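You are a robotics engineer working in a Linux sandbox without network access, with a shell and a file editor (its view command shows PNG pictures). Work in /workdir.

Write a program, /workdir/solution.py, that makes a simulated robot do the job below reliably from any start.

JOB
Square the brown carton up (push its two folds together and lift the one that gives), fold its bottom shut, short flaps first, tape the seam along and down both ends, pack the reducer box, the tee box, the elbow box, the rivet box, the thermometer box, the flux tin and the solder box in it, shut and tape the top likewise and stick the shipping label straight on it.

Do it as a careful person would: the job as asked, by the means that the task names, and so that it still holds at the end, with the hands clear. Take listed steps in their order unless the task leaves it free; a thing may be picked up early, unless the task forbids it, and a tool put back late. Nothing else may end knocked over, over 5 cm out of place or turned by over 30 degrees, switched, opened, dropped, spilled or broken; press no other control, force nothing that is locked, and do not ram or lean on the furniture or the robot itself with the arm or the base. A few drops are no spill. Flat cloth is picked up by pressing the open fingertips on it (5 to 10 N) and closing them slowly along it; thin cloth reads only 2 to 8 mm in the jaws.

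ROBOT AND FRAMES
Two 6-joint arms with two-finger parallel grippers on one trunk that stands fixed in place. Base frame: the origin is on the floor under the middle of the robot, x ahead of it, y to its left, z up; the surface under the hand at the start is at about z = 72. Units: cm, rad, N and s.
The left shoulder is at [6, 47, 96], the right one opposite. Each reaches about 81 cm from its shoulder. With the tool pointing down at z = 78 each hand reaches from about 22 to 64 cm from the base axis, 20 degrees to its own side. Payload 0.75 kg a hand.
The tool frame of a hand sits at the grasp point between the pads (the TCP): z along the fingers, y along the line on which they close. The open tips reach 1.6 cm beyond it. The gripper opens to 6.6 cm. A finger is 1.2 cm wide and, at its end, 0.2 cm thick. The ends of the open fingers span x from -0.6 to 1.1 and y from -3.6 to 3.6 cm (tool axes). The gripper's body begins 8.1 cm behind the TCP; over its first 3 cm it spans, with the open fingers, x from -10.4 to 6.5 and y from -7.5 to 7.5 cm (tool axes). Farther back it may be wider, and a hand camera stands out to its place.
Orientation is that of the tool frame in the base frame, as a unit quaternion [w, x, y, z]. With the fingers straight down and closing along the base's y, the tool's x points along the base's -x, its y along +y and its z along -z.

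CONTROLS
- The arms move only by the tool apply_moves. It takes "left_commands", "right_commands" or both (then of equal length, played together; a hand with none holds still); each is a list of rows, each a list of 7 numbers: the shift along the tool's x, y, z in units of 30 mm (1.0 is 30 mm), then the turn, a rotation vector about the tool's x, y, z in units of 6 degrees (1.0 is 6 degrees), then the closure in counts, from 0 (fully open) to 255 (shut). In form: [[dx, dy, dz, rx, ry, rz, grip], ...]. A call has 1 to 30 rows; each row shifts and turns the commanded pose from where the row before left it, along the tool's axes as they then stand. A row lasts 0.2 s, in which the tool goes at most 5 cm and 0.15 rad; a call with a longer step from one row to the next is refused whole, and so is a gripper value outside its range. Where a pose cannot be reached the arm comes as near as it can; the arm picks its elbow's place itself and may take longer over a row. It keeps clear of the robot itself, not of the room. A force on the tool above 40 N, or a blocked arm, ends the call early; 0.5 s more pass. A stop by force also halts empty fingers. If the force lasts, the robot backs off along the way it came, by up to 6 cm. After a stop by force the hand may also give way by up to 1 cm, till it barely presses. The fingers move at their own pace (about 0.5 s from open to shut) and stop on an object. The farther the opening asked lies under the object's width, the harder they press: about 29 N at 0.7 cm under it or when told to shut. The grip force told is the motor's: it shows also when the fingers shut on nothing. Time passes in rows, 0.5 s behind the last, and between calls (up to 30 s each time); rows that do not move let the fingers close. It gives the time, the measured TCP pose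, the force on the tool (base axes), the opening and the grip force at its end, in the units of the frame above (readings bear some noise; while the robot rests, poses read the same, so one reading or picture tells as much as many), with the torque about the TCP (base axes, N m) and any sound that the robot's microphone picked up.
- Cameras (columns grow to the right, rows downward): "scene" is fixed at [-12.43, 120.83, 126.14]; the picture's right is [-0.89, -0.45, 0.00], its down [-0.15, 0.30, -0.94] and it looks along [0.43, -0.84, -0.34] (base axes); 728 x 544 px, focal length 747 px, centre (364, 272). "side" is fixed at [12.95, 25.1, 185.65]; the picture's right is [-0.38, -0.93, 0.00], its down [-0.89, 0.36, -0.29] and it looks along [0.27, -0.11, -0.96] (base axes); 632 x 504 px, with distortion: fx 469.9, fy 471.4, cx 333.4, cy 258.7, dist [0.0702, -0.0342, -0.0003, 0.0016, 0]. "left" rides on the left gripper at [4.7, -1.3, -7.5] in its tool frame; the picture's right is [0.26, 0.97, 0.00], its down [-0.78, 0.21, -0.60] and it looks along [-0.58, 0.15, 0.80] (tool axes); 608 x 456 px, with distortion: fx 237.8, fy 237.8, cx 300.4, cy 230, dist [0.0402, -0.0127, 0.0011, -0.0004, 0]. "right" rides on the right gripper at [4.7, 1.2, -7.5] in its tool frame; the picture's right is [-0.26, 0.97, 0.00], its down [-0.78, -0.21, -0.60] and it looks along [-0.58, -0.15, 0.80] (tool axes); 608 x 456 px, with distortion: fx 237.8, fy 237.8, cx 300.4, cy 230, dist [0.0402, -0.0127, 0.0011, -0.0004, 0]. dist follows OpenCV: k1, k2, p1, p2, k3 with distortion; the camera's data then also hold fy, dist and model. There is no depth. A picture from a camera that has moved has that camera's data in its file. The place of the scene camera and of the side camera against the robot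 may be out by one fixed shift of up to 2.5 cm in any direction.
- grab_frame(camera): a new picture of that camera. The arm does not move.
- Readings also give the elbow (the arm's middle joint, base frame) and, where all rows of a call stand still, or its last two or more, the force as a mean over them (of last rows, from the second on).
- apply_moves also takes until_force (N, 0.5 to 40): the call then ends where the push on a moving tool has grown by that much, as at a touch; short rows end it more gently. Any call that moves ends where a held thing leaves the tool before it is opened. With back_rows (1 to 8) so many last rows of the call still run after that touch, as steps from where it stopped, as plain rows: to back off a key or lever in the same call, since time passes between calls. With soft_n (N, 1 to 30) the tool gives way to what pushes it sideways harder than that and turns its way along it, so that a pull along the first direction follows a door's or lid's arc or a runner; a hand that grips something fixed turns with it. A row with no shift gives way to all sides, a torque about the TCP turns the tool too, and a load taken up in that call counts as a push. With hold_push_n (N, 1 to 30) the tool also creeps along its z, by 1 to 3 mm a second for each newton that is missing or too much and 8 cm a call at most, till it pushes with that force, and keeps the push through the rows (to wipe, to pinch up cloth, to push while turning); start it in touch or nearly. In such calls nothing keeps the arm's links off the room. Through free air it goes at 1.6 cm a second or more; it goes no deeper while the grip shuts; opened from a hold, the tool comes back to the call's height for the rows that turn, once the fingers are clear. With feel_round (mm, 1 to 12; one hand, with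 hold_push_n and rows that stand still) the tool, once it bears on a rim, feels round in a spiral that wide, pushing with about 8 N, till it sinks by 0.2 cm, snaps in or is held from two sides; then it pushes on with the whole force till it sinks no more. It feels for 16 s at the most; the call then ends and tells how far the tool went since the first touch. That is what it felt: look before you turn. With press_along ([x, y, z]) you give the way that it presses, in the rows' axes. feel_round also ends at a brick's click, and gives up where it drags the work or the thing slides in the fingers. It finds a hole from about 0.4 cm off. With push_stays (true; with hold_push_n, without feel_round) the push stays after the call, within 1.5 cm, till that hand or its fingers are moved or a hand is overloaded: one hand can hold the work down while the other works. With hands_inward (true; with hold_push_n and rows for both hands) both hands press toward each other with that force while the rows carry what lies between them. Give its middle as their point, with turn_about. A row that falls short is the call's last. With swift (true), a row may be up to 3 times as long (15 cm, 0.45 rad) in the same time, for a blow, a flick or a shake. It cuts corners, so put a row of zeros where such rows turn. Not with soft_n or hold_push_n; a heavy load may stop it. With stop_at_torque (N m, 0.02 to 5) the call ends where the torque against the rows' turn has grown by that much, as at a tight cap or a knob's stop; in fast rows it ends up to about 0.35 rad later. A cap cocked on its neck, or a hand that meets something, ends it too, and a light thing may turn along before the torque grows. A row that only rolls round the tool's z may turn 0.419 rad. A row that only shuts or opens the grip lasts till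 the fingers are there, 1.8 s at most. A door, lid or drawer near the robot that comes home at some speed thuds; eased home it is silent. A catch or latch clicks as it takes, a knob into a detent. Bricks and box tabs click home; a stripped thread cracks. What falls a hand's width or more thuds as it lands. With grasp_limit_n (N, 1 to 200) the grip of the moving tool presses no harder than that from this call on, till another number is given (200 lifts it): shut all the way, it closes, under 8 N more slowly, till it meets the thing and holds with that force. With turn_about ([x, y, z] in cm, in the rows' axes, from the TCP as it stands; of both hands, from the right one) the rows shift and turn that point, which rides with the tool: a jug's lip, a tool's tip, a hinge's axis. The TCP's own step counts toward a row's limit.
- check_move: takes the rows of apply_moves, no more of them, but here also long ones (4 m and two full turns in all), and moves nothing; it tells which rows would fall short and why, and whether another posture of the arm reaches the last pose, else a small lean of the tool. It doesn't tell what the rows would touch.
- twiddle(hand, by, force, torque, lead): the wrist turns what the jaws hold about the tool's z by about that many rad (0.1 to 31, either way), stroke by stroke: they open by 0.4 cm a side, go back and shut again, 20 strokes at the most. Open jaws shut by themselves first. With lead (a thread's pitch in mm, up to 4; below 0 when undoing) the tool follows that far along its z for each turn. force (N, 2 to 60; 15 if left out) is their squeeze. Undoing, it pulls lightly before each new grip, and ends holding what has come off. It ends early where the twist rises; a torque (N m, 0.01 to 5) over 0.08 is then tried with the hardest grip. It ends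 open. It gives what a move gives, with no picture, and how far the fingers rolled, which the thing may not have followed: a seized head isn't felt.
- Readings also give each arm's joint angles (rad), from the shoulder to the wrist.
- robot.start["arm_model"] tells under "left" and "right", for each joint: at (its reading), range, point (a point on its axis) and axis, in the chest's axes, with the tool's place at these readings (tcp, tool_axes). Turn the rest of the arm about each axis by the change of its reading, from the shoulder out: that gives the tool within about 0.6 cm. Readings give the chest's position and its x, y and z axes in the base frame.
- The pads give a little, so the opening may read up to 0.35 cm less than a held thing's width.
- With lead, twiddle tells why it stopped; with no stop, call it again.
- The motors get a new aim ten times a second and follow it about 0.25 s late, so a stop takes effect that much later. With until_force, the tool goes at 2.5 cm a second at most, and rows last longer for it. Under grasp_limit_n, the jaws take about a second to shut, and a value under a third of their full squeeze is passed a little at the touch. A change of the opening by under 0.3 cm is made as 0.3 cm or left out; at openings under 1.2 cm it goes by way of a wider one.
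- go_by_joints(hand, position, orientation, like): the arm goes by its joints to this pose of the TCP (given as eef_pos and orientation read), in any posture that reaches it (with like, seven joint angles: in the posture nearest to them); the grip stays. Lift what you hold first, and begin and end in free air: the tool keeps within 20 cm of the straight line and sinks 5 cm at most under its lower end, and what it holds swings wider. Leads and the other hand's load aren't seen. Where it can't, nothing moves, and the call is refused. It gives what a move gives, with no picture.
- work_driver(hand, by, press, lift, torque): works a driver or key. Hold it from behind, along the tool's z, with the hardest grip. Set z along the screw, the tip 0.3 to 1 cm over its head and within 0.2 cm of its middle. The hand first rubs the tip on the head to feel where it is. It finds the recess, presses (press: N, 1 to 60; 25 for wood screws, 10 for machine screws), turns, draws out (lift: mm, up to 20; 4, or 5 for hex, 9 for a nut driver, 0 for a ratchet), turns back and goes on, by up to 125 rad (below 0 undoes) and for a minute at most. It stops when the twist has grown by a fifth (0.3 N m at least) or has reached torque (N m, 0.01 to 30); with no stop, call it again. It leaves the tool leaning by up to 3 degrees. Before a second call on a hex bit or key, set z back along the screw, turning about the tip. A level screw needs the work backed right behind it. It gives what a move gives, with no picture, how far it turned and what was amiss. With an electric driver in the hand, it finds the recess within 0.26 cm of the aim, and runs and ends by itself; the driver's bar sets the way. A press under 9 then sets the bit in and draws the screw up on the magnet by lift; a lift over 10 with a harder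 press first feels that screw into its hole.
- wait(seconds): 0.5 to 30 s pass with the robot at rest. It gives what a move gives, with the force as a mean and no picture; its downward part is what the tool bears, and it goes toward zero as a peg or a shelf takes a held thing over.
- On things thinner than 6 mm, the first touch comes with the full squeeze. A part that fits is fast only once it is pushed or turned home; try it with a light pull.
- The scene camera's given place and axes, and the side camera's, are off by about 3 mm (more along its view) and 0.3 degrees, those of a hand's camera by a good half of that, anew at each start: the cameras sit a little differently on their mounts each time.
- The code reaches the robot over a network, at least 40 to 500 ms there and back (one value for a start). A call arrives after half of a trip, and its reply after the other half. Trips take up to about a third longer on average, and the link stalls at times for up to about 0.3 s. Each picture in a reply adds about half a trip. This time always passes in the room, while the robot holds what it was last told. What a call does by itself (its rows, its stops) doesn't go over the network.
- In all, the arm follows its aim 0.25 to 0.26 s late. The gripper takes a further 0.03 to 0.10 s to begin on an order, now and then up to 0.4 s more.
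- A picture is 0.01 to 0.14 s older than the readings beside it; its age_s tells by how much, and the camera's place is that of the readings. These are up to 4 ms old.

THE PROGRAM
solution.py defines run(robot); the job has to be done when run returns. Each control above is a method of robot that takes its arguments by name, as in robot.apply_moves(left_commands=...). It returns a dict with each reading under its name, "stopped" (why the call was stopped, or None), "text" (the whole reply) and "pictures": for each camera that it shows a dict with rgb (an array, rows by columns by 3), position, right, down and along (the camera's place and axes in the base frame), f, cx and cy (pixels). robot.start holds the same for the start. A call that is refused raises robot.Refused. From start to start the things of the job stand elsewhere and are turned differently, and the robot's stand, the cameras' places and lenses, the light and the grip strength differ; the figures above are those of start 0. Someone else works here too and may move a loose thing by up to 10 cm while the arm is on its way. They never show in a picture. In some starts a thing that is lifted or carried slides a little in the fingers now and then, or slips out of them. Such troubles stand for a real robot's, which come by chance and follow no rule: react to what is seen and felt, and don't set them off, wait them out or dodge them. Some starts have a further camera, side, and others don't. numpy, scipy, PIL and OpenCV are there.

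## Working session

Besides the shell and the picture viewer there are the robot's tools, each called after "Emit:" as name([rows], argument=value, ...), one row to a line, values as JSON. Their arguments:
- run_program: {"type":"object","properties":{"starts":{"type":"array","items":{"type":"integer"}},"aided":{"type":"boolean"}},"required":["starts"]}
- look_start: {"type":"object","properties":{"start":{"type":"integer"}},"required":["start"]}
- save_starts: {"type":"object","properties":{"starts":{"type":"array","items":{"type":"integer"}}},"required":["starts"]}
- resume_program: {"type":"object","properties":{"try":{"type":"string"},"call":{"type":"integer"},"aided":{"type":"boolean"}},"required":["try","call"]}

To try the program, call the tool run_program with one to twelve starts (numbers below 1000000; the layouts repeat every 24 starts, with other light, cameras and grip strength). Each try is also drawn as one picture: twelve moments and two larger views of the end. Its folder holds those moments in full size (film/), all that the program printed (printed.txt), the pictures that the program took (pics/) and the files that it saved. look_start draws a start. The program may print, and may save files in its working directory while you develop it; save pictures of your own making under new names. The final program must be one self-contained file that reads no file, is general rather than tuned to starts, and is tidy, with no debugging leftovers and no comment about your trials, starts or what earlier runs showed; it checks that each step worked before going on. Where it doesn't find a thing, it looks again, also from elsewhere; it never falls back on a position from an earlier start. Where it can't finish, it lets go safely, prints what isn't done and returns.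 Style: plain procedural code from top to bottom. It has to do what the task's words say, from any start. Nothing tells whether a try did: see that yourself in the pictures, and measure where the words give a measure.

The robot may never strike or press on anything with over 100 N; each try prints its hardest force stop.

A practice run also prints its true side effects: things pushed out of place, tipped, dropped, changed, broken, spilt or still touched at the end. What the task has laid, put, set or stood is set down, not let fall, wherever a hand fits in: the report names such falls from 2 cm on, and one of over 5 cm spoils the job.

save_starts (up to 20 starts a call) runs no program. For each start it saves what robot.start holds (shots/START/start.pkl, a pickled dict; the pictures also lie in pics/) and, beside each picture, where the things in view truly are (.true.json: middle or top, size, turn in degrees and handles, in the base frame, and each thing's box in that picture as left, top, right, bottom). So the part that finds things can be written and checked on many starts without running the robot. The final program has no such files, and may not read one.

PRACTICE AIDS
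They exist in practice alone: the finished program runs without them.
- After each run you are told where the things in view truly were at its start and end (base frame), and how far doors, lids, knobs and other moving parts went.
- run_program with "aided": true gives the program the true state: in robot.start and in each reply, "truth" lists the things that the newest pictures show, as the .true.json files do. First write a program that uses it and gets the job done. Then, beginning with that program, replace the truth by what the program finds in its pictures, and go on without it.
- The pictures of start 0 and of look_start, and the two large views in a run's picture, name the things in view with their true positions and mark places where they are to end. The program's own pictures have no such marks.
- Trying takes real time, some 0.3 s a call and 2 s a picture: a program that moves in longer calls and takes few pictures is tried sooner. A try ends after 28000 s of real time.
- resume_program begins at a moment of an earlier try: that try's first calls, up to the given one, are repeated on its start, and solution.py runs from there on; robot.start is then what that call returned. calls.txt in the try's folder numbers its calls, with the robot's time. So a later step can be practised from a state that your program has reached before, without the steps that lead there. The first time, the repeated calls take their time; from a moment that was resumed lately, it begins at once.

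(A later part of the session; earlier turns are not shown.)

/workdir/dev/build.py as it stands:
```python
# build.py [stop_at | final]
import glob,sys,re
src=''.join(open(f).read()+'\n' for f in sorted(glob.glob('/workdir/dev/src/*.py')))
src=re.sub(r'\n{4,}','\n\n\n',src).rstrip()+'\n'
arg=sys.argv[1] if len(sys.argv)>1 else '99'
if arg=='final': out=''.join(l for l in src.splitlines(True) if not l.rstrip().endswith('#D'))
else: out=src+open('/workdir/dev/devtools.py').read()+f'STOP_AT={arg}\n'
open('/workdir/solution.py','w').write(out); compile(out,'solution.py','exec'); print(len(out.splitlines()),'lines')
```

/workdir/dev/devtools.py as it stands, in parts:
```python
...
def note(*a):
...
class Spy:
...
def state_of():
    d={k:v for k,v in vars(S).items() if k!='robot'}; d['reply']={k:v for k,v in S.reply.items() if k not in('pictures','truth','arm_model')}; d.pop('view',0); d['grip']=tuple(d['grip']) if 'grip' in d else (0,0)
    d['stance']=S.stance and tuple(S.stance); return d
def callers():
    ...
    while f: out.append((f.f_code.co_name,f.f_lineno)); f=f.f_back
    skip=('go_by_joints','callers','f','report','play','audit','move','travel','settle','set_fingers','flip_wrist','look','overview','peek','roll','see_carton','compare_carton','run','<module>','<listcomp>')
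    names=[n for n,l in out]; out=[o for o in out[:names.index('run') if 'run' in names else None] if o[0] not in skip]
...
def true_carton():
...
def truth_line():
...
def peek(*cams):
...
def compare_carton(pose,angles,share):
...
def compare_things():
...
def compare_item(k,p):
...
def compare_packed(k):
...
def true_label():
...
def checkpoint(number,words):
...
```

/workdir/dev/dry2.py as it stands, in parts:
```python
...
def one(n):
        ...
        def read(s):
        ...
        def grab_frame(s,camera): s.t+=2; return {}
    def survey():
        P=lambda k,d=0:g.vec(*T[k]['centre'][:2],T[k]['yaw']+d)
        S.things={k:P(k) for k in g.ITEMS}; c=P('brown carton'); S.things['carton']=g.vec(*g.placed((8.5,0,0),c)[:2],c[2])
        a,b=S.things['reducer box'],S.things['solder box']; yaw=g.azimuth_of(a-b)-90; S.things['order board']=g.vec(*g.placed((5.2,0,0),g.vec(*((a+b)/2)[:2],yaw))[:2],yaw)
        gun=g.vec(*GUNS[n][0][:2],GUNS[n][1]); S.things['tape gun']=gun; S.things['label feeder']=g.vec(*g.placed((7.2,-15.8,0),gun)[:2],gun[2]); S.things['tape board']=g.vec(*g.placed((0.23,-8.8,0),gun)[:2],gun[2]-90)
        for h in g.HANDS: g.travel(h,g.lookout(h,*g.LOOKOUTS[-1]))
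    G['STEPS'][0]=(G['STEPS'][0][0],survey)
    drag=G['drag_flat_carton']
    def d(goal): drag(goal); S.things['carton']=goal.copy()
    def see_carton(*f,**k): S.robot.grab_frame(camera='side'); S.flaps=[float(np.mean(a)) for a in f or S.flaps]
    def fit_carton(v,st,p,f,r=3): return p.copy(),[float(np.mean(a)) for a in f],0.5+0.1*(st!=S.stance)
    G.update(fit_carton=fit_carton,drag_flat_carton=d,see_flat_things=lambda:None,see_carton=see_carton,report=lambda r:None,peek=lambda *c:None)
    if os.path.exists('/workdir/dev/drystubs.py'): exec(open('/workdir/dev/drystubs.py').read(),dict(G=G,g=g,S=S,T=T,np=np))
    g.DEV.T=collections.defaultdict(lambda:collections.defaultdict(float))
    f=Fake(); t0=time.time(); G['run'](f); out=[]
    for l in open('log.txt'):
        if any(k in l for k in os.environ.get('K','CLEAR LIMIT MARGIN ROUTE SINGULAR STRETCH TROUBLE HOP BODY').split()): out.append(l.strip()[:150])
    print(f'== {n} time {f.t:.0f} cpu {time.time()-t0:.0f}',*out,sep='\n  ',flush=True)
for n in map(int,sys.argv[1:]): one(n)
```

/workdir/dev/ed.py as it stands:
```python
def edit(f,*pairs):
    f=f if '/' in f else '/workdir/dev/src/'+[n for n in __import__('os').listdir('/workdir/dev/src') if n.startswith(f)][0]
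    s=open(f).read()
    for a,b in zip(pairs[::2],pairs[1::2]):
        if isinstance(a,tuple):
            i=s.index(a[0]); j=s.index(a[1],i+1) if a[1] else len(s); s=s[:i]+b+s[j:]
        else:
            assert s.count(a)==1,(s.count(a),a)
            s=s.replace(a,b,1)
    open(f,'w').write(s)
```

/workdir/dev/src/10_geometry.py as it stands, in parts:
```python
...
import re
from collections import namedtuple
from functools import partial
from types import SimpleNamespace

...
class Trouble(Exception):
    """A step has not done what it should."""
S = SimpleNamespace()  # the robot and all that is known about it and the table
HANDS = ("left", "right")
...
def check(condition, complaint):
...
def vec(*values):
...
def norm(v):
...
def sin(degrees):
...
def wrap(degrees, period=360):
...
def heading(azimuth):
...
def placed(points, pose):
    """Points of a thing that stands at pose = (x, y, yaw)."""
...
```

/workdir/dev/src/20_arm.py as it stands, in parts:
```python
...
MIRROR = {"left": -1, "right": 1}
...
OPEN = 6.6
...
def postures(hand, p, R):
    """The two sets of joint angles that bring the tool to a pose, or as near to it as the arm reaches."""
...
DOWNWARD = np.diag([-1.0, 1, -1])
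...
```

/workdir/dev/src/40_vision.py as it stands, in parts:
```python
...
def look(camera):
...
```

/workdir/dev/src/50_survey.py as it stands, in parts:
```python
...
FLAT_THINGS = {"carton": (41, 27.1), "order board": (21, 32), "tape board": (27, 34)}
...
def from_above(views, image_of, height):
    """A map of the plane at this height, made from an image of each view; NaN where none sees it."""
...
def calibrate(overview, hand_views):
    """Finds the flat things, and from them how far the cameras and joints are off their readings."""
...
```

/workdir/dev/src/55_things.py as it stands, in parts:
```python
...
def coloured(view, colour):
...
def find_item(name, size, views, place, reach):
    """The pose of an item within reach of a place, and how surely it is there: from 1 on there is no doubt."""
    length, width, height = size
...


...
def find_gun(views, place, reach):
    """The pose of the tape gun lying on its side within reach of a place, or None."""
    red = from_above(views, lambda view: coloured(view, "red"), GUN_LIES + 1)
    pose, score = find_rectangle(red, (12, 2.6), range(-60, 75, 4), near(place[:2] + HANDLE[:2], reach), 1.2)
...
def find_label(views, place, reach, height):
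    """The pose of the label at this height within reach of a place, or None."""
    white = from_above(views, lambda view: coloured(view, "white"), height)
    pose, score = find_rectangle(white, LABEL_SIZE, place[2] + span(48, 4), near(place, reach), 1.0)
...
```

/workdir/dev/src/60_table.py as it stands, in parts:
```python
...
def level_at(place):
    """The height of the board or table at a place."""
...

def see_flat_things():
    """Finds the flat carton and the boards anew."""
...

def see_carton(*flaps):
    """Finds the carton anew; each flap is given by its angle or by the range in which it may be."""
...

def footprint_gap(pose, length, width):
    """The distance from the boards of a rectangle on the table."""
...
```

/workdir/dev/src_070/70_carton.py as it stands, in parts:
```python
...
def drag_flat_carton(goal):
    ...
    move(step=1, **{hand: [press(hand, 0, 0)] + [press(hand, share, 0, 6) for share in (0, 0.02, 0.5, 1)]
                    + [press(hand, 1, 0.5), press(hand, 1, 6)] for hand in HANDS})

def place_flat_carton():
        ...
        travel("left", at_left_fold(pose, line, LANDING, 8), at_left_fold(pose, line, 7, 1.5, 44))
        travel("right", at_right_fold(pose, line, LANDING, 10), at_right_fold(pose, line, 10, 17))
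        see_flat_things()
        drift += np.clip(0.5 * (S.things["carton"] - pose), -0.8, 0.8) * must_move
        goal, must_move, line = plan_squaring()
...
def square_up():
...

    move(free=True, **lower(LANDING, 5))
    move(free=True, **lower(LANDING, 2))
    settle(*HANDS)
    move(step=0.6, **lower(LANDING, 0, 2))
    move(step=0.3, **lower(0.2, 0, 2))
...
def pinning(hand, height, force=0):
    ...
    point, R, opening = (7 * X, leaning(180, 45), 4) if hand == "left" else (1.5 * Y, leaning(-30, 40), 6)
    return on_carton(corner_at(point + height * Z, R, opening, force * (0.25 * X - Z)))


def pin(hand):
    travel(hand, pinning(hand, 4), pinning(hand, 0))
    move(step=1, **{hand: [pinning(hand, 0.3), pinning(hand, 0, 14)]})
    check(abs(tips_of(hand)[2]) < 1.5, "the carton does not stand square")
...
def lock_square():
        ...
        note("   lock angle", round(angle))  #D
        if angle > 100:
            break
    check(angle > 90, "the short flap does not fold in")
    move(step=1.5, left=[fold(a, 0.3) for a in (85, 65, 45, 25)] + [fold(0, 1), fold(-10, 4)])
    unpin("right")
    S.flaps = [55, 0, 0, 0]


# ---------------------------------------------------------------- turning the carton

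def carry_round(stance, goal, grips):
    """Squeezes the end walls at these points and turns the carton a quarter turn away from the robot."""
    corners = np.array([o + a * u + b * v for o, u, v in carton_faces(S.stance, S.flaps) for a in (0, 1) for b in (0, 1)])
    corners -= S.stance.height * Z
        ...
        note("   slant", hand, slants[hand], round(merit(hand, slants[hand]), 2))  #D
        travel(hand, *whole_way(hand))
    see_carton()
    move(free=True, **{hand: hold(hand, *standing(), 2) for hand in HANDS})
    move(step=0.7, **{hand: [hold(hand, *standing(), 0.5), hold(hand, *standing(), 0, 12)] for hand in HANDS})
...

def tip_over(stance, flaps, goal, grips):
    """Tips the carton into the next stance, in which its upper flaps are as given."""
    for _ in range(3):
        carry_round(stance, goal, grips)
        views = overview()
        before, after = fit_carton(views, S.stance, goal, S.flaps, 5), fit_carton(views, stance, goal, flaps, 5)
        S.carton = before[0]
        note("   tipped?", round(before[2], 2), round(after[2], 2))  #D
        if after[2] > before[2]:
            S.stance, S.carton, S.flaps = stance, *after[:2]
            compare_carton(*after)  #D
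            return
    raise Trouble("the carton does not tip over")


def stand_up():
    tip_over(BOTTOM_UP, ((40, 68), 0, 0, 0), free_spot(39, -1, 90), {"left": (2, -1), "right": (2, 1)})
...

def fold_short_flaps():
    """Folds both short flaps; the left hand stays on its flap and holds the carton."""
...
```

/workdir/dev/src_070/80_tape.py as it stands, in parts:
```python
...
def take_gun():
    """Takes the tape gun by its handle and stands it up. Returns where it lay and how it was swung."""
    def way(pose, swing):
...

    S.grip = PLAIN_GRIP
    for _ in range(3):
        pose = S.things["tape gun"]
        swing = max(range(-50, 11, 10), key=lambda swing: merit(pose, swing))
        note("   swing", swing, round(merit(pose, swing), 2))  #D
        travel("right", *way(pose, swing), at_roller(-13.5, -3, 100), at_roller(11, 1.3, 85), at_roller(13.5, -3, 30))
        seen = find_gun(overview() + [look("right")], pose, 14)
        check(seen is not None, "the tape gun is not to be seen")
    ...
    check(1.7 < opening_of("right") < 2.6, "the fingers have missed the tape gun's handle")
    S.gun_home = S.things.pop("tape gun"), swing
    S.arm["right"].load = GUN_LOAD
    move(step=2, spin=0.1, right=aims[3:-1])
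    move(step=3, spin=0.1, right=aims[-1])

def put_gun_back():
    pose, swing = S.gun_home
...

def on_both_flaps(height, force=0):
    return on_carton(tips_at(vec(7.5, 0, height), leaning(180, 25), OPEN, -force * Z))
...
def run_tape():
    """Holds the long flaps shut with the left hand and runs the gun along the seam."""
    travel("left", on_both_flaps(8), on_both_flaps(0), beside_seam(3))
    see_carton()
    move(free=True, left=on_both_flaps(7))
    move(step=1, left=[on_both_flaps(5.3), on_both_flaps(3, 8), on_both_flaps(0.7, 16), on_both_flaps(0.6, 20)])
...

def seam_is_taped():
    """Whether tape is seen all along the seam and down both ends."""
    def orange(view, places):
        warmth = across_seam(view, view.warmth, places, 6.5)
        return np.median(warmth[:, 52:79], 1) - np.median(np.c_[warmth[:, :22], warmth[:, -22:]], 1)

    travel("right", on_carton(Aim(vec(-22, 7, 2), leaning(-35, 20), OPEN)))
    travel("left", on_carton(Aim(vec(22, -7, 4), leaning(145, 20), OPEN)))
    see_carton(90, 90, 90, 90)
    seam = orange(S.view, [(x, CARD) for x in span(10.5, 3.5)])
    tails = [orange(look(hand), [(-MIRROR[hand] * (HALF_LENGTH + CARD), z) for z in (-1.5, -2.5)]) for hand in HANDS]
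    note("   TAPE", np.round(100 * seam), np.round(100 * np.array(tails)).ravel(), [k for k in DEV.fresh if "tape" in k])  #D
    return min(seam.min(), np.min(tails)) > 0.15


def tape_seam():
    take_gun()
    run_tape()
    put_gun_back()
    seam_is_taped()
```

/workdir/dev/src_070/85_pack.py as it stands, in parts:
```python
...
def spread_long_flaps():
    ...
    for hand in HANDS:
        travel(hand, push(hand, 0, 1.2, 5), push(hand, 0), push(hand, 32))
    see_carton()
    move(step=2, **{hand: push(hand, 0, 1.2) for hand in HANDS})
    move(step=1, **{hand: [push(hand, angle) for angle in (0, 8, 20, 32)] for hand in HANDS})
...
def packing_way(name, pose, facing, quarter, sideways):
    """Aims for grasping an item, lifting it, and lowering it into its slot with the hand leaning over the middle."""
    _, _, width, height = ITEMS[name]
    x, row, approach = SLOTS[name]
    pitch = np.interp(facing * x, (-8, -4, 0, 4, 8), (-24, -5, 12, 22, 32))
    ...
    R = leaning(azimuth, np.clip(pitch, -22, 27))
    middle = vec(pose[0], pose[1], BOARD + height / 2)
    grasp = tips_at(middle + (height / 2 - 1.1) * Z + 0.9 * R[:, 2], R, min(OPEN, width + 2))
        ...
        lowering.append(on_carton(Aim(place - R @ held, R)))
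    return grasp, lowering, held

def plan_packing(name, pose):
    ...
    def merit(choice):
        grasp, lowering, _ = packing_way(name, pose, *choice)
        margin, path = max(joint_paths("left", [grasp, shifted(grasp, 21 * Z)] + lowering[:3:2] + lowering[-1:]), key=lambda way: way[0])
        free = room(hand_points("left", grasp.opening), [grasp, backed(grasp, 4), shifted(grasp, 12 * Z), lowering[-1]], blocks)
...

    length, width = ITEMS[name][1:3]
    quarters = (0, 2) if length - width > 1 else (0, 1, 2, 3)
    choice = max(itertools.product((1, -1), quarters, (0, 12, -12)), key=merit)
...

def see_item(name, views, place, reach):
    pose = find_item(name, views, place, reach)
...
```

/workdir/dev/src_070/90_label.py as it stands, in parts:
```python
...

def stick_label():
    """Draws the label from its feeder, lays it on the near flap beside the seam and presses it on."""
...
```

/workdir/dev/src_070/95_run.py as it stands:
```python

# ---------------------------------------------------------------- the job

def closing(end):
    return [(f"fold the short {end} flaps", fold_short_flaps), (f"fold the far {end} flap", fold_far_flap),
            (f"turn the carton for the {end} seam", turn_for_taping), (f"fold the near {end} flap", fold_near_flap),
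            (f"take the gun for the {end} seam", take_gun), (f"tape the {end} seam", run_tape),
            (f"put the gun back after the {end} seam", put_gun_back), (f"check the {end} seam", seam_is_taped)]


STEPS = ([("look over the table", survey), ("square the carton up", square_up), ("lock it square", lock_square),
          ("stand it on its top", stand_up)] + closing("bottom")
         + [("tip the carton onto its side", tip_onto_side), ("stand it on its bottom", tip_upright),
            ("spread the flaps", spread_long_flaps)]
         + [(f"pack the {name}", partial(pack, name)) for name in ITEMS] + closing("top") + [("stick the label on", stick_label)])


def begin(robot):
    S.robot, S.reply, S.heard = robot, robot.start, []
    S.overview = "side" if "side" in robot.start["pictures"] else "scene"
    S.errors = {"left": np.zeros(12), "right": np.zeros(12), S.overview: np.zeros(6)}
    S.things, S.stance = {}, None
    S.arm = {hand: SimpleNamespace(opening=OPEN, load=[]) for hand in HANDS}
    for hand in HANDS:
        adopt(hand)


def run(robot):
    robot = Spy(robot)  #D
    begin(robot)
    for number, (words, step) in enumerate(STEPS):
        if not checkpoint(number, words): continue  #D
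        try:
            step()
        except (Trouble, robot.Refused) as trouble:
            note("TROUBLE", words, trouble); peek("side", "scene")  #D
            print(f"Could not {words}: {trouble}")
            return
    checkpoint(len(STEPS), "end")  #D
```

View /tmp/m.png

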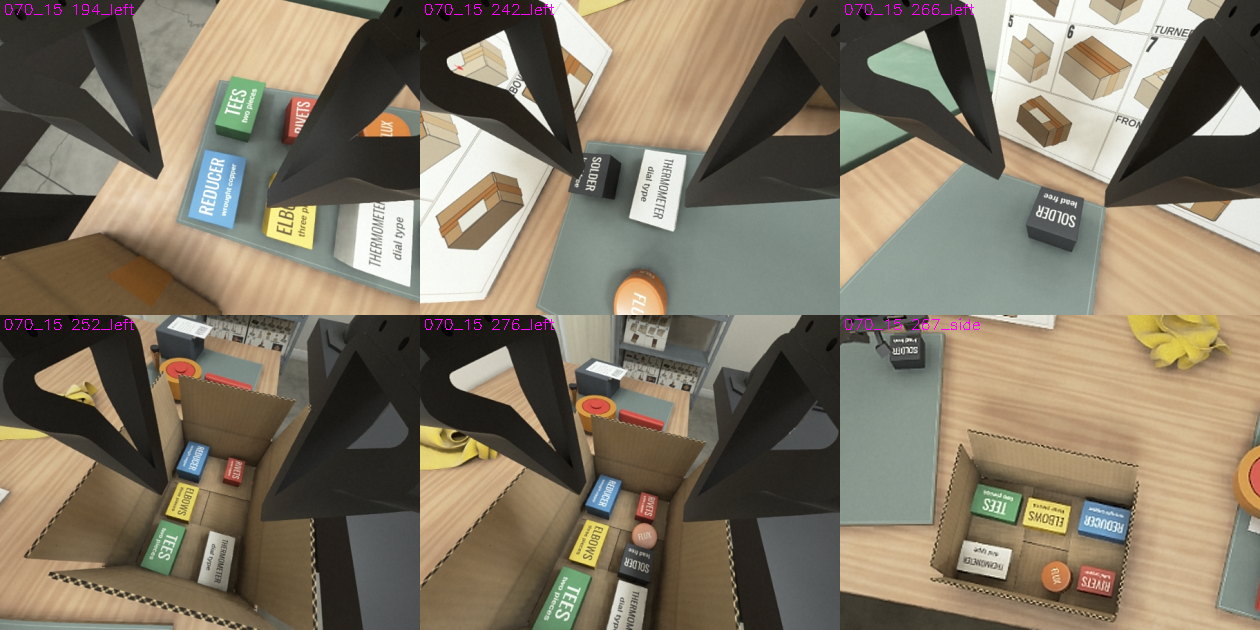

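```bash
cd /workdir/dev; python3 - <<'E'
exec(open('ed.py').read())
edit('10','from collections import namedtuple\n','from collections import namedtuple\nfrom contextlib import suppress\n')
edit('55','and how surely it is there: from 1 on there is no doubt.','and how surely it is there (1 is sure).')
edit('60',
('def survey','def see_flat_things'),'''def survey():
    """Looks at the table from several places, which calibrates arms and cameras, and finds the things."""
    hand_views, views = [], []
    for place, target, swing in LOOKOUTS:
        goals = {hand: postures(hand, *lookout(hand, place, target, swing)[:2])[0] for hand in HANDS}
        play({hand: [Row(q, OPEN, np.zeros(6)) for q in joint_rows(hand, S.arm[hand].q, goals[hand])] for hand in HANDS})
        hand_views += [look(hand) for hand in HANDS]
        views = views or overview()
    views += overview()
    S.things = calibrate(views[1:], hand_views)
    views[0].R, views[0].t = views[1].R, views[1].t
    for hand in HANDS:
        S.arm[hand].q = true_joints(hand)
    board = S.things["tape board"]
    gun = find_gun(views, board, 22)
    label = find_label(views, vec(*board[:2], board[2] + 90), 20, LABEL_LIES)
    check(gun is not None and label is not None, "the tape gun or the label is not to be seen")
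    S.things.update({"tape gun": gun, "label feeder": label})
    for name in ITEMS:
        pose, certainty = find_item(name, S.sizes[name], views + hand_views[-4::2], S.things["order board"], 19)
        if certainty > 0.62:
            S.things[name], S.back = pose, max(S.back, pose[0] + 5)
    compare_things()  #D


''',
'''def see_carton(*flaps):''','''def see_tube():
    """Finds the lying carton however far it has sprung back, and tells whether it stands square."""
    flat = S.things.pop("carton", None)
    pose = S.carton if flat is None else vec(*placed((-5, 0, 0), flat)[:2], flat[2] + 180)
    views = overview()
    fits = {fold: fit_carton(views, LYING._replace(fold=fold), pose, [55 * (fold > 80), 0, 0, 0], 9) for fold in (2, 18, 32, 88)}
    fold = max(fits, key=lambda fold: fits[fold][2])
    note("   TUBE", fold, fits[fold][0], [round(fit[2], 2) for fit in fits.values()], true_carton(), truth_line())  #D
    S.carton, S.flaps, _ = fits[fold]
    S.stance = LYING if fold > 80 else None
    if not S.stance:
        S.things["carton"] = vec(*placed((-8.5, 0, 0), S.carton)[:2], S.carton[2] - 180)
        S.sizes["carton"] = *FLAT_THINGS["carton"], 17 * sin(fold - 2)
    return fold > 80


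def see_carton(*flaps):''',
'''def footprint_gap''','''def confirm_carton():
    """Looks whether the carton still stands where the hands are about to take it."""
    before = S.carton
    see_carton()
    check(norm((S.carton - before) * vec(1, 1, 0.2)) < 3, "the carton has moved")


def footprint_gap''')
edit('55','''    red = from_above(views, lambda view: coloured(view, "red"), GUN_LIES + 1)''','''    red = from_above(views, partial(coloured, colour="red"), GUN_LIES + 1)''',
'''    white = from_above(views, lambda view: coloured(view, "white"), height)''','''    white = from_above(views, partial(coloured, colour="white"), height)''')
edit('70',
'''    for hand in HANDS:
        travel(hand, press(hand, 0, 8), press(hand, 0, 0), press(hand, 1, 0))
    move(free=True, **{hand: press(hand, 0, 2.5) for hand in HANDS})
''','''    sprung = S.sizes["carton"][2]
    for hand in HANDS:
        travel(hand, press(hand, 0, 8 + sprung), press(hand, 0, 0), press(hand, 1, 0))
    move(free=True, **{hand: press(hand, 0, 2.5 + sprung) for hand in HANDS})
''',
'press(hand, 1, 6)] for hand in HANDS})','press(hand, 1, 6 + sprung)] for hand in HANDS})',
'''        travel("right", at_right_fold(pose, line, LANDING, 10), at_right_fold(pose, line, 10, 17))
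        see_flat_things()
''','''        travel("right", at_right_fold(pose, line, LANDING, 10 + S.sizes["carton"][2]), at_right_fold(pose, line, 10, 17))
        if S.sizes["carton"][2]:
            check(not see_tube(), "the carton does not lie as it did")
        else:
            see_flat_things()
''',
'''    move(free=True, **lower(LANDING, 5))
    move(free=True, **lower(LANDING, 2))
    settle(*HANDS)
''','''    sprung = S.sizes["carton"][2]
    move(free=True, **lower(LANDING, 5 + sprung))
    move(free=True, **lower(LANDING, 2 + sprung))
    settle(*HANDS)
''',
'''    return on_carton(corner_at(point + height * Z, R, opening, force * (0.25 * X - Z)))
''','''    return on_carton(tips_at(point + (height + 0.4) * Z, R, opening, force * (0.5 * X - Z)))
''',
'pinning(hand, 0, 14)]','pinning(hand, 0, 16 if hand == "left" else 22)]',
'''        if angle > 100:
            break
    check(angle > 90, "the short flap does not fold in")
''','''        if angle > 100:
            break
    check(90 < angle < 140, "the short flap does not fold in")
''',
'''    unpin("right")
    S.flaps = [55, 0, 0, 0]
''','''    unpin("right")


def square_and_lock():
    if not (S.failures and see_tube()):
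        square_up()
        lock_square()
        check(see_tube(), "the carton has sprung back")
''',
'''        travel(hand, *whole_way(hand))
    see_carton()
''','''        travel(hand, *whole_way(hand))
    confirm_carton()
''',
('def tip_over','def stand_up'),'''def tip_over(stance, flaps, goal, grips):
    """Tips the carton into the next stance, in which its upper flaps are as given."""
    def has_tipped(place, reach):
        views = overview()
        fits = [(state, *fit_carton(views, state, place, angles, reach)) for state, angles in ((S.stance, S.flaps), (stance, flaps))]
        note("   tipped?", [round(fit[3], 2) for fit in fits])  #D
        S.stance, S.carton, S.flaps, share = max(fits, key=lambda fit: fit[3] - 0.2 * bool(fit[0].tilt))
        compare_carton(S.carton, S.flaps, share)  #D
        return S.stance == stance

    if not (S.failures and has_tipped(S.carton, 11)):
        carry_round(stance, goal, grips)
        check(has_tipped(goal, 5), "the carton does not tip over")


''',
('def fold_short_flaps',None),'''def leeway():
    """How far outside a wall a fingertip comes down to hold it."""
    return 1.3 + 0.4 * S.failures


def fold_short_flaps():
    """Folds both short flaps; the left hand stays on its flap and holds the carton."""
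    fresh = S.flaps[0] < 30
    travel("right", backed(at_short_flap("right", -10, 1), 4), at_short_flap("right", 112),
           pinching_far_flap(0, 10, 4), pinching_far_flap(50, 0, 4))
    later = astride_left_end(8, leeway()), astride_left_end(0), pressing_far_flap(45), pressing_far_flap(90)
    if fresh:
        travel("left", backed(at_short_flap("left", -10, 1), 4), at_short_flap("left", 112), *later)
    else:
        travel("left", *later)
    confirm_carton()
    angles = [0, 20, 40, 60, 80] + ([100, 118] if S.flaps[2] < 10 else [92])
    move(step=2, free=True, right=at_short_flap("right", -10, 1),
         left=at_short_flap("left", -10, 1) if fresh else astride_left_end(5, leeway()))
    if fresh:
        move(step=1, left=[at_short_flap("left", a) for a in angles], right=[at_short_flap("right", a) for a in angles[:4]])
        move(step=2, left=[at_short_flap("left", 85, rest=62), at_short_flap("left", 58, 0.5), at_short_flap("left", 58, 3),
                           astride_left_end(8, leeway()), astride_left_end(5, leeway())])
    move(step=1, left=[astride_left_end(2, leeway(), 2), astride_left_end(-0.3, leeway(), 5), astride_left_end(-0.3, 0, 5)])
    check(tips_of("left")[2] < -0.2, "the left short flap does not go down")
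    move(step=1, right=[at_short_flap("right", a) for a in angles[4 * fresh:]])
    S.flaps[:2] = 90, 90
    move(step=2.5, right=[at_short_flap("right", 85, rest=62), at_short_flap("right", 58, 0.5), at_short_flap("right", 58, 4),
                          on_carton(tips_at(vec(-7, -3, 10.5), leaning(0, 30), 5)), pinching_far_flap(0, 10.5, 5)])
    see_carton(90, (10, 90), *S.flaps[2:])
    check(S.flaps[1] > 35, "the right short flap does not stay in")


def fold_far_flap():
    """Pinches the far long flap at its crease and starts it over the short ones; the left hand presses it home."""
    splay = 0.4 + 5.6 * sin(S.flaps[2])
    move(step=2.5, free=True, right=[pinching_far_flap(0, 10.5, 5, splay), pinching_far_flap(0, 7, 5, splay),
                                     pinching_far_flap(0, 4, 4, 0.4)])
    settle("right")
    move(step=1, right=pinching_far_flap(0, -0.2, 2.6, 0.4, 4))
    move(rest=3, right=pinching_far_flap(0, -0.2, 0, force=4))
    check(0.1 < opening_of("right") < 0.6 and tips_of("right")[2] < 0.9, "the fingers have missed the far flap")
    move(step=0.5, spin=0.08, right=[pinching_far_flap(angle, -0.2, 0, force=3) for angle in (20, 40, 51)])
    check(opening_of("right") < 1.2, "the far flap jams on the short ones")
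    S.flaps[:3] = 90, 90, 48
    move(step=2, free=True, left=[astride_left_end(2, 0.8), astride_left_end(9, 0.8), shifted(pressing_far_flap(46, 0.3), 5 * Z)])
    move(step=0.7, left=[pressing_far_flap(46, 0.3), pressing_far_flap(54)])
    move(rest=2, right=pinching_far_flap(50, 0.3, 1.4))
    out = [pinching_far_flap(51, radius, opening, x=x)
           for radius, opening, x in ((1.7, 1.6, -7.4), (3, 2.6, -7.8), (4.8, 4, -8.3), (5, 4, -17))]
    move(step=1.5, right=out + [shifted(out[-1], 8 * Z - 2 * heading(S.carton[2]))])
    move(step=0.8, left=[pressing_far_flap(angle) for angle in (65, 78, 93)])
    move(step=1.5, left=[pressing_far_flap(70, 0.2), pressing_far_flap(50, 0.2), shifted(pressing_far_flap(45, 0.2), 5 * Z)])
    move(left=shifted(aimed("left"), vec(0, 14, 6)))


def fold_first_flaps():
    """Folds the short flaps and, over them, the far long flap."""
    if S.failures:
        see_carton((0, 88), (0, 88), (-12, 60), S.flaps[3])
    if S.flaps[2] < 35:
        fold_short_flaps()
        fold_far_flap()
        see_carton(85, 85, (2, 62), S.flaps[3])
        check(S.flaps[2] > 35, "the far flap does not stay over the short ones")


def turn_for_taping():
    """Takes the carton by its near flap and turns it so that the tape gun can run along the seam."""
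    goal = free_spot(39, 2, 150)
    splay = -8 * sin(S.flaps[3])
    travel("right", pinching_near_flap(11, 5, 0.7 * splay), pinching_near_flap(3, 5), pinching_near_flap(3, 5, pose=goal))
    confirm_carton()
    move(free=True, right=[pinching_near_flap(10, 5, 0.7 * splay), pinching_near_flap(3, 5, 0.5 * splay)])
    move(rest=3, right=pinching_near_flap(3, 0))
    check(0.1 < opening_of("right") < 0.9, "the fingers have missed the near flap")
    move(step=1.5, spin=0.09, right=[pinching_near_flap(3.2, 0, pose=pose) for pose in np.linspace(S.carton, goal, 6)[1:]]
         + [pinching_near_flap(3, 0, force=3, pose=goal)])
    S.carton = goal


def fold_near_flap():
    """Folds the near long flap while the left hand holds the far one and the carton."""
    if S.failures:
        see_carton(85, 85, (30, 62), (-12, 60))
    rest = S.flaps[3]
    if rest > 35:
        return
    turn_for_taping()
    travel("left", astride_far_side(9, leeway()), astride_far_side(0))
    see_carton(85, 85, (30, 62), rest / 2)
    move(step=1.2, left=[astride_far_side(8, leeway()), astride_far_side(5, leeway(), 2),
                         astride_far_side(0.2, leeway(), 9), astride_far_side(0.1, 0, 8)])
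    check(tips_of("left")[2] < 0.6, "the far flap does not go down")
    S.flaps[2] = 88
    move(rest=2, right=Aim(*aimed("right")[:2], 4))
    move(right=backed(aimed("right"), 8))
    travel("right", backed(pressing_near_flap(rest - 8, 1), 4), pressing_near_flap(90))
    move(free=True, right=pressing_near_flap(rest - 8, 1))
    move(step=1, right=[pressing_near_flap(angle) for angle in np.linspace(rest + 2, 75, 5)] + [pressing_near_flap(92, force=3)])
    move(step=2, right=[pressing_near_flap(60, 0.3), pressing_near_flap(40, 2), backed(pressing_near_flap(30, 4), 12)],
         left=[astride_far_side(3, 0.8), astride_far_side(8, 0.8), shifted(astride_far_side(8, 0.8), vec(-5, 12, 3))])
    see_carton(85, 85, (30, 62), (2, 62))
    check(S.flaps[3] > 35, "the near flap does not stay in")
''')
edit('80',
'''    """Takes the tape gun by its handle and stands it up. Returns where it lay and how it was swung."""''','''    """Takes the tape gun by its handle and stands it up."""''',
'''    S.grip = PLAIN_GRIP
    for _ in range(3):
''','''    S.grip = PLAIN_GRIP
    if S.failures:
        seen = find_gun(overview(), (S.things["tape board"] + S.carton) / 2, 40)
        check(seen is not None, "the tape gun is not to be seen")
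        S.things["tape gun"] = seen
    for _ in range(3):
''',
'''    S.gun_home = S.things.pop("tape gun"), swing
    S.arm["right"].load = GUN_LOAD
''','''    S.arm["right"].load, S.arm["right"].put_back = GUN_LOAD, partial(put_gun_back, S.things.pop("tape gun"), swing)
''',
('def put_gun_back','def on_both_flaps'),'''def put_gun_back(pose, swing):
    x, _, z = roller_place()
    if z < 4:
        aside = shifted(aimed("right"), 2.5 * np.sign(x) * (z < 0) * heading(S.carton[2]))
        move(step=1.5, right=[aside, shifted(aside, (5 - z) * Z)])
    move(step=3, spin=0.1, right=at_roller(-21, 7, 85))
    see_grip()
    move(step=3, spin=0.1, right=[rolled_over(pose, swing, 1, 12), rolled_over(pose, swing, 0.85, 3)])
    move(step=2, spin=0.1, right=[rolled_over(pose, swing, share) for share in np.linspace(0.85, 0.13, 7)])
    move(rest=3, right=Aim(*aimed("right")[:2], 4.5))
    S.arm["right"].load, S.arm["right"].put_back, S.things["tape gun"] = [], None, pose
    move(right=backed(aimed("right"), 12))


''',
'''beside_seam(3))
    see_carton()
''','''beside_seam(3))
    confirm_carton()
''',
('def seam_is_taped',None),'''def seam_is_taped():
    """Whether each hand's camera sees tape on its half of the seam and down its end wall."""
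    travel("right", on_carton(Aim(vec(-22, 7, 2), leaning(-35, 20), OPEN)))
    travel("left", on_carton(Aim(vec(22, -7, 4), leaning(145, 20), OPEN)))
    see_carton(88, 88, (42, 90), (42, 90))
    contrasts = []
    for hand in HANDS:
        places = [(x, CARD) for x in (0, 3.5, 7, 10.5)] + [(HALF_LENGTH + CARD, z) for z in (-1.5, -2.5)]
        view = look(hand)
        warmth = across_seam(view, view.warmth, np.multiply(places, (-MIRROR[hand], 1)), 6.5)
        contrasts += list(np.median(warmth[:, 52:79], 1) - np.percentile(np.c_[warmth[:, :22], warmth[:, -22:]], 75, 1))
    note("   TAPE", np.round(100 * np.array(contrasts)))  #D
    return min(contrasts) > 0.15


def tape_seam():
    if not (S.failures and seam_is_taped()):
        take_gun()
        run_tape()
        S.arm["right"].put_back()
        check(seam_is_taped(), "the tape does not lie all along the seam and down both ends")
''')
edit('85',
'''        travel(hand, push(hand, 0, 1.2, 5), push(hand, 0), push(hand, 32))
    see_carton()
''','''        travel(hand, push(hand, 0, 1.2, 5), push(hand, 0), push(hand, 32))
    confirm_carton()
''',
'''    _, _, width, height = ITEMS[name]
''','''    _, width, height = S.sizes[name]
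''',
'BOARD + height / 2)','level_at(pose) + height / 2)',
'''    length, width = ITEMS[name][1:3]
''','''    length, width, _ = S.sizes[name]
''',
('def see_item',None),'''def look_for(name):
    """Searches the table and the carton for an item, on whichever side it may lie."""
    length, width, height = ITEMS[name][1:]
    board = S.things["order board"]
    between = (board + S.carton) / 2
    for spot in (board, S.carton, between - 10 * X, between + 10 * X, board + 12 * Y):
        travel("left", Aim(vec(np.clip(spot[0], 28, 54), spot[1], 101), DOWNWARD, OPEN))
        views = [look("left")]
        fits = {size: find_item(name, size, views, spot, 24)
                for size in ((length, width, height), (length, height, width), (width, height, length))}
        size = max(fits, key=lambda size: fits[size][1])
        if fits[size][1] > 0.9:
            S.things[name], S.sizes[name] = fits[size][0], size
            compare_item(name, fits[size][0])  #D
            return
    raise Trouble(f"the {name} is not to be seen")


def hover_over(name):
    """Brings the left hand over an item and looks at it from there. Returns its pose and the way to take it."""
    for _ in range(3):
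        pose = S.things[name]
        choice = plan_packing(name, pose)
        grasp, lowering = packing_way(name, pose, *choice)
        travel("left", shifted(grasp, 9 * Z), grasp, shifted(grasp, 21 * Z), *lowering)
        seen, certainty = find_item(name, S.sizes[name], [look("left")], pose, 12)
        check(certainty > 0.75, f"the {name} is not where it was")
        compare_item(name, seen)  #D
        length, width, _ = S.sizes[name]
        seen[2] = pose[2] + (length > width) * wrap(seen[2] - pose[2], 180 if length - width > 1 else 90)
        S.things[name] = seen
        if norm((seen - pose) * vec(1, 1, 0.1)) < 2:
            break
    return seen, choice


def set_down(grasp):
    """Takes the item in the left hand back to where it stood."""
    high = shifted(grasp, 21 * Z)._replace(opening=0)
    move(step=2, left=shifted(aimed("left"), max(0, high.p[2] - aimed("left").p[2]) * Z))
    move(step=2.5, left=[high, grasp._replace(opening=0)])
    set_fingers("left", grasp.opening)
    S.arm["left"].put_back = None


def pack(name):
    if S.failures or name not in S.things:
        S.things.pop(name, None)
        see_carton()
        look_for(name)
    if (np.abs(in_carton(vec(*S.things[name][:2], 0))[:2]) < (HALF_LENGTH, HALF_WIDTH)).all():
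        del S.things[name]
        return
    pose, choice = hover_over(name)
    see_carton()
    grasp, lowering = packing_way(name, pose, *choice)
    move(free=True, left=shifted(grasp, 3.5 * Z))
    move(step=1.5, left=grasp)
    set_fingers("left", 0)
    check(abs(opening_of("left") - S.sizes[name][1]) < 1, f"the fingers have missed the {name}")
    del S.things[name]
    S.arm["left"].put_back = partial(set_down, grasp)
    move(free=True, left=[shifted(grasp, 21 * Z)._replace(opening=0), lowering[0]])
    move(step=1.8, left=lowering[1:-3])
    move(step=0.8, left=lowering[-3:])
    check(opening_of("left") > 1, f"the {name} has slipped from the fingers")
    set_fingers("left", opening_of("left") + 1.5)
    S.arm["left"].put_back = None
    move(step=2.5, left=lowering[-4::-1])
    compare_packed(name)  #D
''',
'return grasp, lowering, held','return grasp, lowering',
'''        grasp, lowering, _ = packing_way(name, pose, *choice)
        margin''','''        grasp, lowering = packing_way(name, pose, *choice)
        margin''')
edit('90',
('def stick_label',None),'''def at_feeder(pose, back, up, opening=None):
    return tips_at(placed(LABEL_PINCH + vec(-back, 0, LABEL_LIES + 0.2 + up), pose), pinching_label(pose[2]), opening)


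def laying(forward, up, opening=None):
    return on_carton(tips_at(LABEL_PLACE + LABEL_PINCH + vec(forward, 0, up), pinching_label(0), opening))


def dabbing(place, up, force=0):
    return on_carton(tips_at(place + up * Z, leaning(180, 20), 4, -force * Z))


def label_on_carton():
    """Where the label lies on the carton, and how far it is askew; None if it isn't there."""
    see_carton()
    height = on_carton(Aim(LABEL_PLACE, np.eye(3))).p[2]
    pose = find_label([S.view], S.carton, 12, height)
    return None if pose is None else (in_carton(vec(*pose[:2], height)), pose[2] - S.carton[2])


def take_label():
    """Draws the label from its feeder and brings it over the carton."""
    pose = S.things["label feeder"]
    for _ in range(3):
        travel("right", at_feeder(pose, 5, 9, 2.5), at_feeder(pose, 0, 0), at_feeder(pose, 10, 14), laying(1.3, 10), laying(0, 1.3))
        seen = find_label(overview(), pose, 14, LABEL_LIES)
        check(seen is not None, "the label is not to be seen")
        astray, pose = norm(seen[:2] - pose[:2]), seen
        S.things["label feeder"] = pose
        if astray < 1.5:
            break
    move(step=2, free=True, right=at_feeder(pose, 5, 0))
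    settle("right")
    move(step=1, right=at_feeder(pose, 0, 0))
    set_fingers("right", 0)
    move(step=1.5, right=[at_feeder(pose, 3, 2), at_feeder(pose, 10, 6)])
    move(step=3, free=True, right=[at_feeder(pose, 10, 14), laying(1.3, 10)])
    see_carton()
    check(find_label([S.view], pose, 2, LABEL_LIES) is None, "the label has stayed on its feeder")


def lay_label():
    """Lays the label on the near flap beside the seam, where the left hand holds it while the right lets go."""
    move(step=2, free=True, right=laying(1.3, 6.5))
    settle("right")
    peek("right", "side"); true_label()  #D
    move(step=0.6, right=[laying(1.3, 5), laying(0.6, 3), laying(0.1, 1.4)])
    place = LABEL_PLACE + X
    travel("left", dabbing(place, 7), dabbing(place, 0), dabbing(place - 6 * X, 0))
    move(free=True, left=dabbing(place, 2))
    move(step=0.7, left=[dabbing(place, 0), dabbing(place, 0, 10)])
    move(rest=2, right=laying(0, 1.2, 1))
    move(step=0.8, right=[backed(laying(0, 1.2), 3), shifted(backed(laying(0, 1.2), 6), 3 * Z)])
    park("right")


def press_label_on(middle):
    for x in (-2, -4.8, 4.8):
        place = middle + x * X
        move(step=1.2, left=[shifted(aimed("left"), 0 * Z), shifted(aimed("left"), 2 * Z), dabbing(place, 2),
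                             dabbing(place, 0), dabbing(place, 0, 10)])
    move(left=[dabbing(place, 0), dabbing(place, 8)])
    park("left")


def stick_label():
    lying = S.failures and label_on_carton()
    if lying:
        travel("left", dabbing(lying[0], 4), dabbing(lying[0] - 5 * X, 0), dabbing(lying[0] + 5 * X, 0))
        press_label_on(lying[0])
    else:
        take_label()
        lay_label()
        press_label_on(LABEL_PLACE)
    lying = label_on_carton()
    peek("scene"); true_label(); note("   label seen", lying)  #D
    check(lying, "the label is not on the carton")
    print(f"The label lies {abs(lying[1]):.0f} degrees off the carton's edges.")
''')
open('src/95_run.py','w').write('''
# ---------------------------------------------------------------- the job

TRIES = 4


def closing(end):
    return [(f"fold the short {end} flaps and the far one", fold_first_flaps), (f"fold the near {end} flap", fold_near_flap),
            (f"tape the {end} seam", tape_seam)]


STEPS = [("look over the table", survey), ("square the carton up", square_and_lock), ("stand it on its top", stand_up),
         *closing("bottom"), ("tip the carton onto its side", tip_onto_side), ("stand it on its bottom", tip_upright),
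         ("spread the top flaps", spread_long_flaps), *[(f"pack the {name}", partial(pack, name)) for name in ITEMS],
         *closing("top"), ("stick the label on", stick_label)]


def begin(robot):
    S.robot, S.reply, S.heard = robot, robot.start, []
    S.overview = "side" if "side" in robot.start["pictures"] else "scene"
    S.errors = {"left": np.zeros(12), "right": np.zeros(12), S.overview: np.zeros(6)}
    S.wood, S.board, S.things, S.stance, S.back = {}, {}, {}, None, 59.0
    S.sizes = {name: item[1:] for name, item in ITEMS.items()} | {name: (*size, 0) for name, size in FLAT_THINGS.items()}
    S.arm = {hand: SimpleNamespace(opening=OPEN, load=[], put_back=None) for hand in HANDS}
    for hand in HANDS:
        adopt(hand)


def stand_back(hand):
    """Puts back what a hand still holds, lets go and takes the hand out of the way."""
    arm = S.arm[hand]
    for _ in range(3):
        with suppress(Trouble, S.robot.Refused):
            if arm.put_back:
                move(rest=3, **{hand: shifted(aimed(hand), 0 * Z)})
                if opening_of(hand) > 1:
                    arm.put_back()
                arm.load, arm.put_back = [], None
            loose = Aim(*aimed(hand)[:2], max(arm.opening, 2.5))
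            move(rest=2, **{hand: loose})
            if loose.p[2] < 100:
                move(step=2, **{hand: shifted(backed(loose, 7), 3 * Z)})
            park(hand)
            return


def carry_out(words, step):
    """Tries a step a few times, each time from what is then seen. Tells whether it was done."""
    for S.failures in range(TRIES):
        try:
            step()
            return True
        except (Trouble, S.robot.Refused) as trouble:
            print(f"Trying to {words}: {trouble}")
            note("TROUBLE", words, trouble, S.reply["text"][:300] if S.reply["stopped"] else ""); peek("side", "scene")  #D
        for hand in HANDS:
            stand_back(hand)
        if any(arm.put_back for arm in S.arm.values()):
            break
    return False


def run(robot):
    robot = Spy(robot)  #D
    begin(robot)
    for number, (words, step) in enumerate(STEPS):
        if not checkpoint(number, words): continue  #D
        if not carry_out(words, step):
            print("Not done:", "; ".join(words for words, _ in STEPS[number:]))
            return
    checkpoint(len(STEPS), "end")  #D
    print("The carton is packed, taped and labelled.")
''')
edit('/workdir/dev/devtools.py',"d['stance']=S.stance and tuple(S.stance); return d","d['stance']=S.stance and tuple(S.stance); d['arm']={h:SimpleNamespace(**{**vars(a),'put_back':None}) for h,a in S.arm.items()}; return d",
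"'see_carton','compare_carton',","'see_carton','confirm_carton','compare_carton',")
E
python3 build.py; cat dry2.py | head -70
```

```text
2290 lines
# dry2.py layouts... : runs solution.py (dev build) on a perfect kinematic robot; prints warnings
import sys,os,pickle,numpy as np,time,collections
D=f'/tmp/dry{os.getpid()}'; os.makedirs(D,exist_ok=True); os.chdir(D)
L=pickle.load(open('/workdir/dev/layouts.pkl','rb')); GUNS=pickle.load(open('/workdir/dev/guns.pkl','rb'))
def one(n):
    open('log.txt','w').close(); G={}; exec(compile(open(os.environ.get('SOL','/workdir/solution.py')).read(),'solution.py','exec'),G); g=type('g',(),{})(); vars(g).update(G); S=g.S; g.DEV.dry=True
    r0=pickle.load(open(f'/workdir/shots/{n}/start.pkl','rb')); T=L[n]
    class Fake:
        class Refused(Exception): pass
        def __init__(s): s.q={h:g.joints_in(r0,h) for h in g.HANDS}; s.g={h:0 for h in g.HANDS}; s.t=0; s.start=s.read()
        def read(s):
            r=dict(clock=s.t,stopped=None,text='heard: rip snap\n'*(s.t>0)*0,pictures={c:{} for c in('side','scene','left','right')})
            for h in s.q:
                r[h+'_joint angles']=np.insert(S.arm[h].q if s.t else s.q[h],2,0); r[h+'_opening']=max(6.6*(1-s.g[h]/255),getattr(S,'dry_width',0.3)); r[h+'_grasp_force']=0; r[h+'_eef_pos']=np.zeros(3); r[h+'_wrist_force']=[0,0,0]
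            return r
        def apply_moves(s,**k):
            for h in s.q:
                if k.get(h+'_commands'): s.g[h]=k[h+'_commands'][-1][6]; m=len(k[h+'_commands'])
            s.t+=0.2*m+0.7; return s.read()
        def go_by_joints(s,hand,position,orientation,like):
            S.arm[hand].q=np.delete(like,2); s.t+=4; g.note('   HOP',g.callers(),hand); return s.read()
        def grab_frame(s,camera): s.t+=2; return {}
    def survey():
        P=lambda k,d=0:g.vec(*T[k]['centre'][:2],T[k]['yaw']+d)
        S.things={k:P(k) for k in g.ITEMS}; c=P('brown carton'); S.things['carton']=g.vec(*g.placed((8.5,0,0),c)[:2],c[2])
        a,b=S.things['reducer box'],S.things['solder box']; yaw=g.azimuth_of(a-b)-90; S.things['order board']=g.vec(*g.placed((5.2,0,0),g.vec(*((a+b)/2)[:2],yaw))[:2],yaw)
        gun=g.vec(*GUNS[n][0][:2],GUNS[n][1]); S.things['tape gun']=gun; S.things['label feeder']=g.vec(*g.placed((7.2,-15.8,0),gun)[:2],gun[2]); S.things['tape board']=g.vec(*g.placed((0.23,-8.8,0),gun)[:2],gun[2]-90)
        for h in g.HANDS: g.travel(h,g.lookout(h,*g.LOOKOUTS[-1]))
    G['STEPS'][0]=(G['STEPS'][0][0],survey)
    drag=G['drag_flat_carton']
    def d(goal): drag(goal); S.things['carton']=goal.copy()
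    def see_carton(*f,**k): S.robot.grab_frame(camera='side'); S.flaps=[float(np.mean(a)) for a in f or S.flaps]
    def fit_carton(v,st,p,f,r=3): return p.copy(),[float(np.mean(a)) for a in f],0.5+0.1*(st!=S.stance)
    G.update(fit_carton=fit_carton,drag_flat_carton=d,see_flat_things=lambda:None,see_carton=see_carton,report=lambda r:None,peek=lambda *c:None)
    if os.path.exists('/workdir/dev/drystubs.py'): exec(open('/workdir/dev/drystubs.py').read(),dict(G=G,g=g,S=S,T=T,np=np))
    g.DEV.T=collections.defaultdict(lambda:collections.defaultdict(float))
    f=Fake(); t0=time.time(); G['run'](f); out=[]
    for l in open('log.txt'):
        if any(k in l for k in os.environ.get('K','CLEAR LIMIT MARGIN ROUTE SINGULAR STRETCH TROUBLE HOP BODY').split()): out.append(l.strip()[:150])
    print(f'== {n} time {f.t:.0f} cpu {time.time()-t0:.0f}',*out,sep='\n  ',flush=True)
for n in map(int,sys.argv[1:]): one(n)
```

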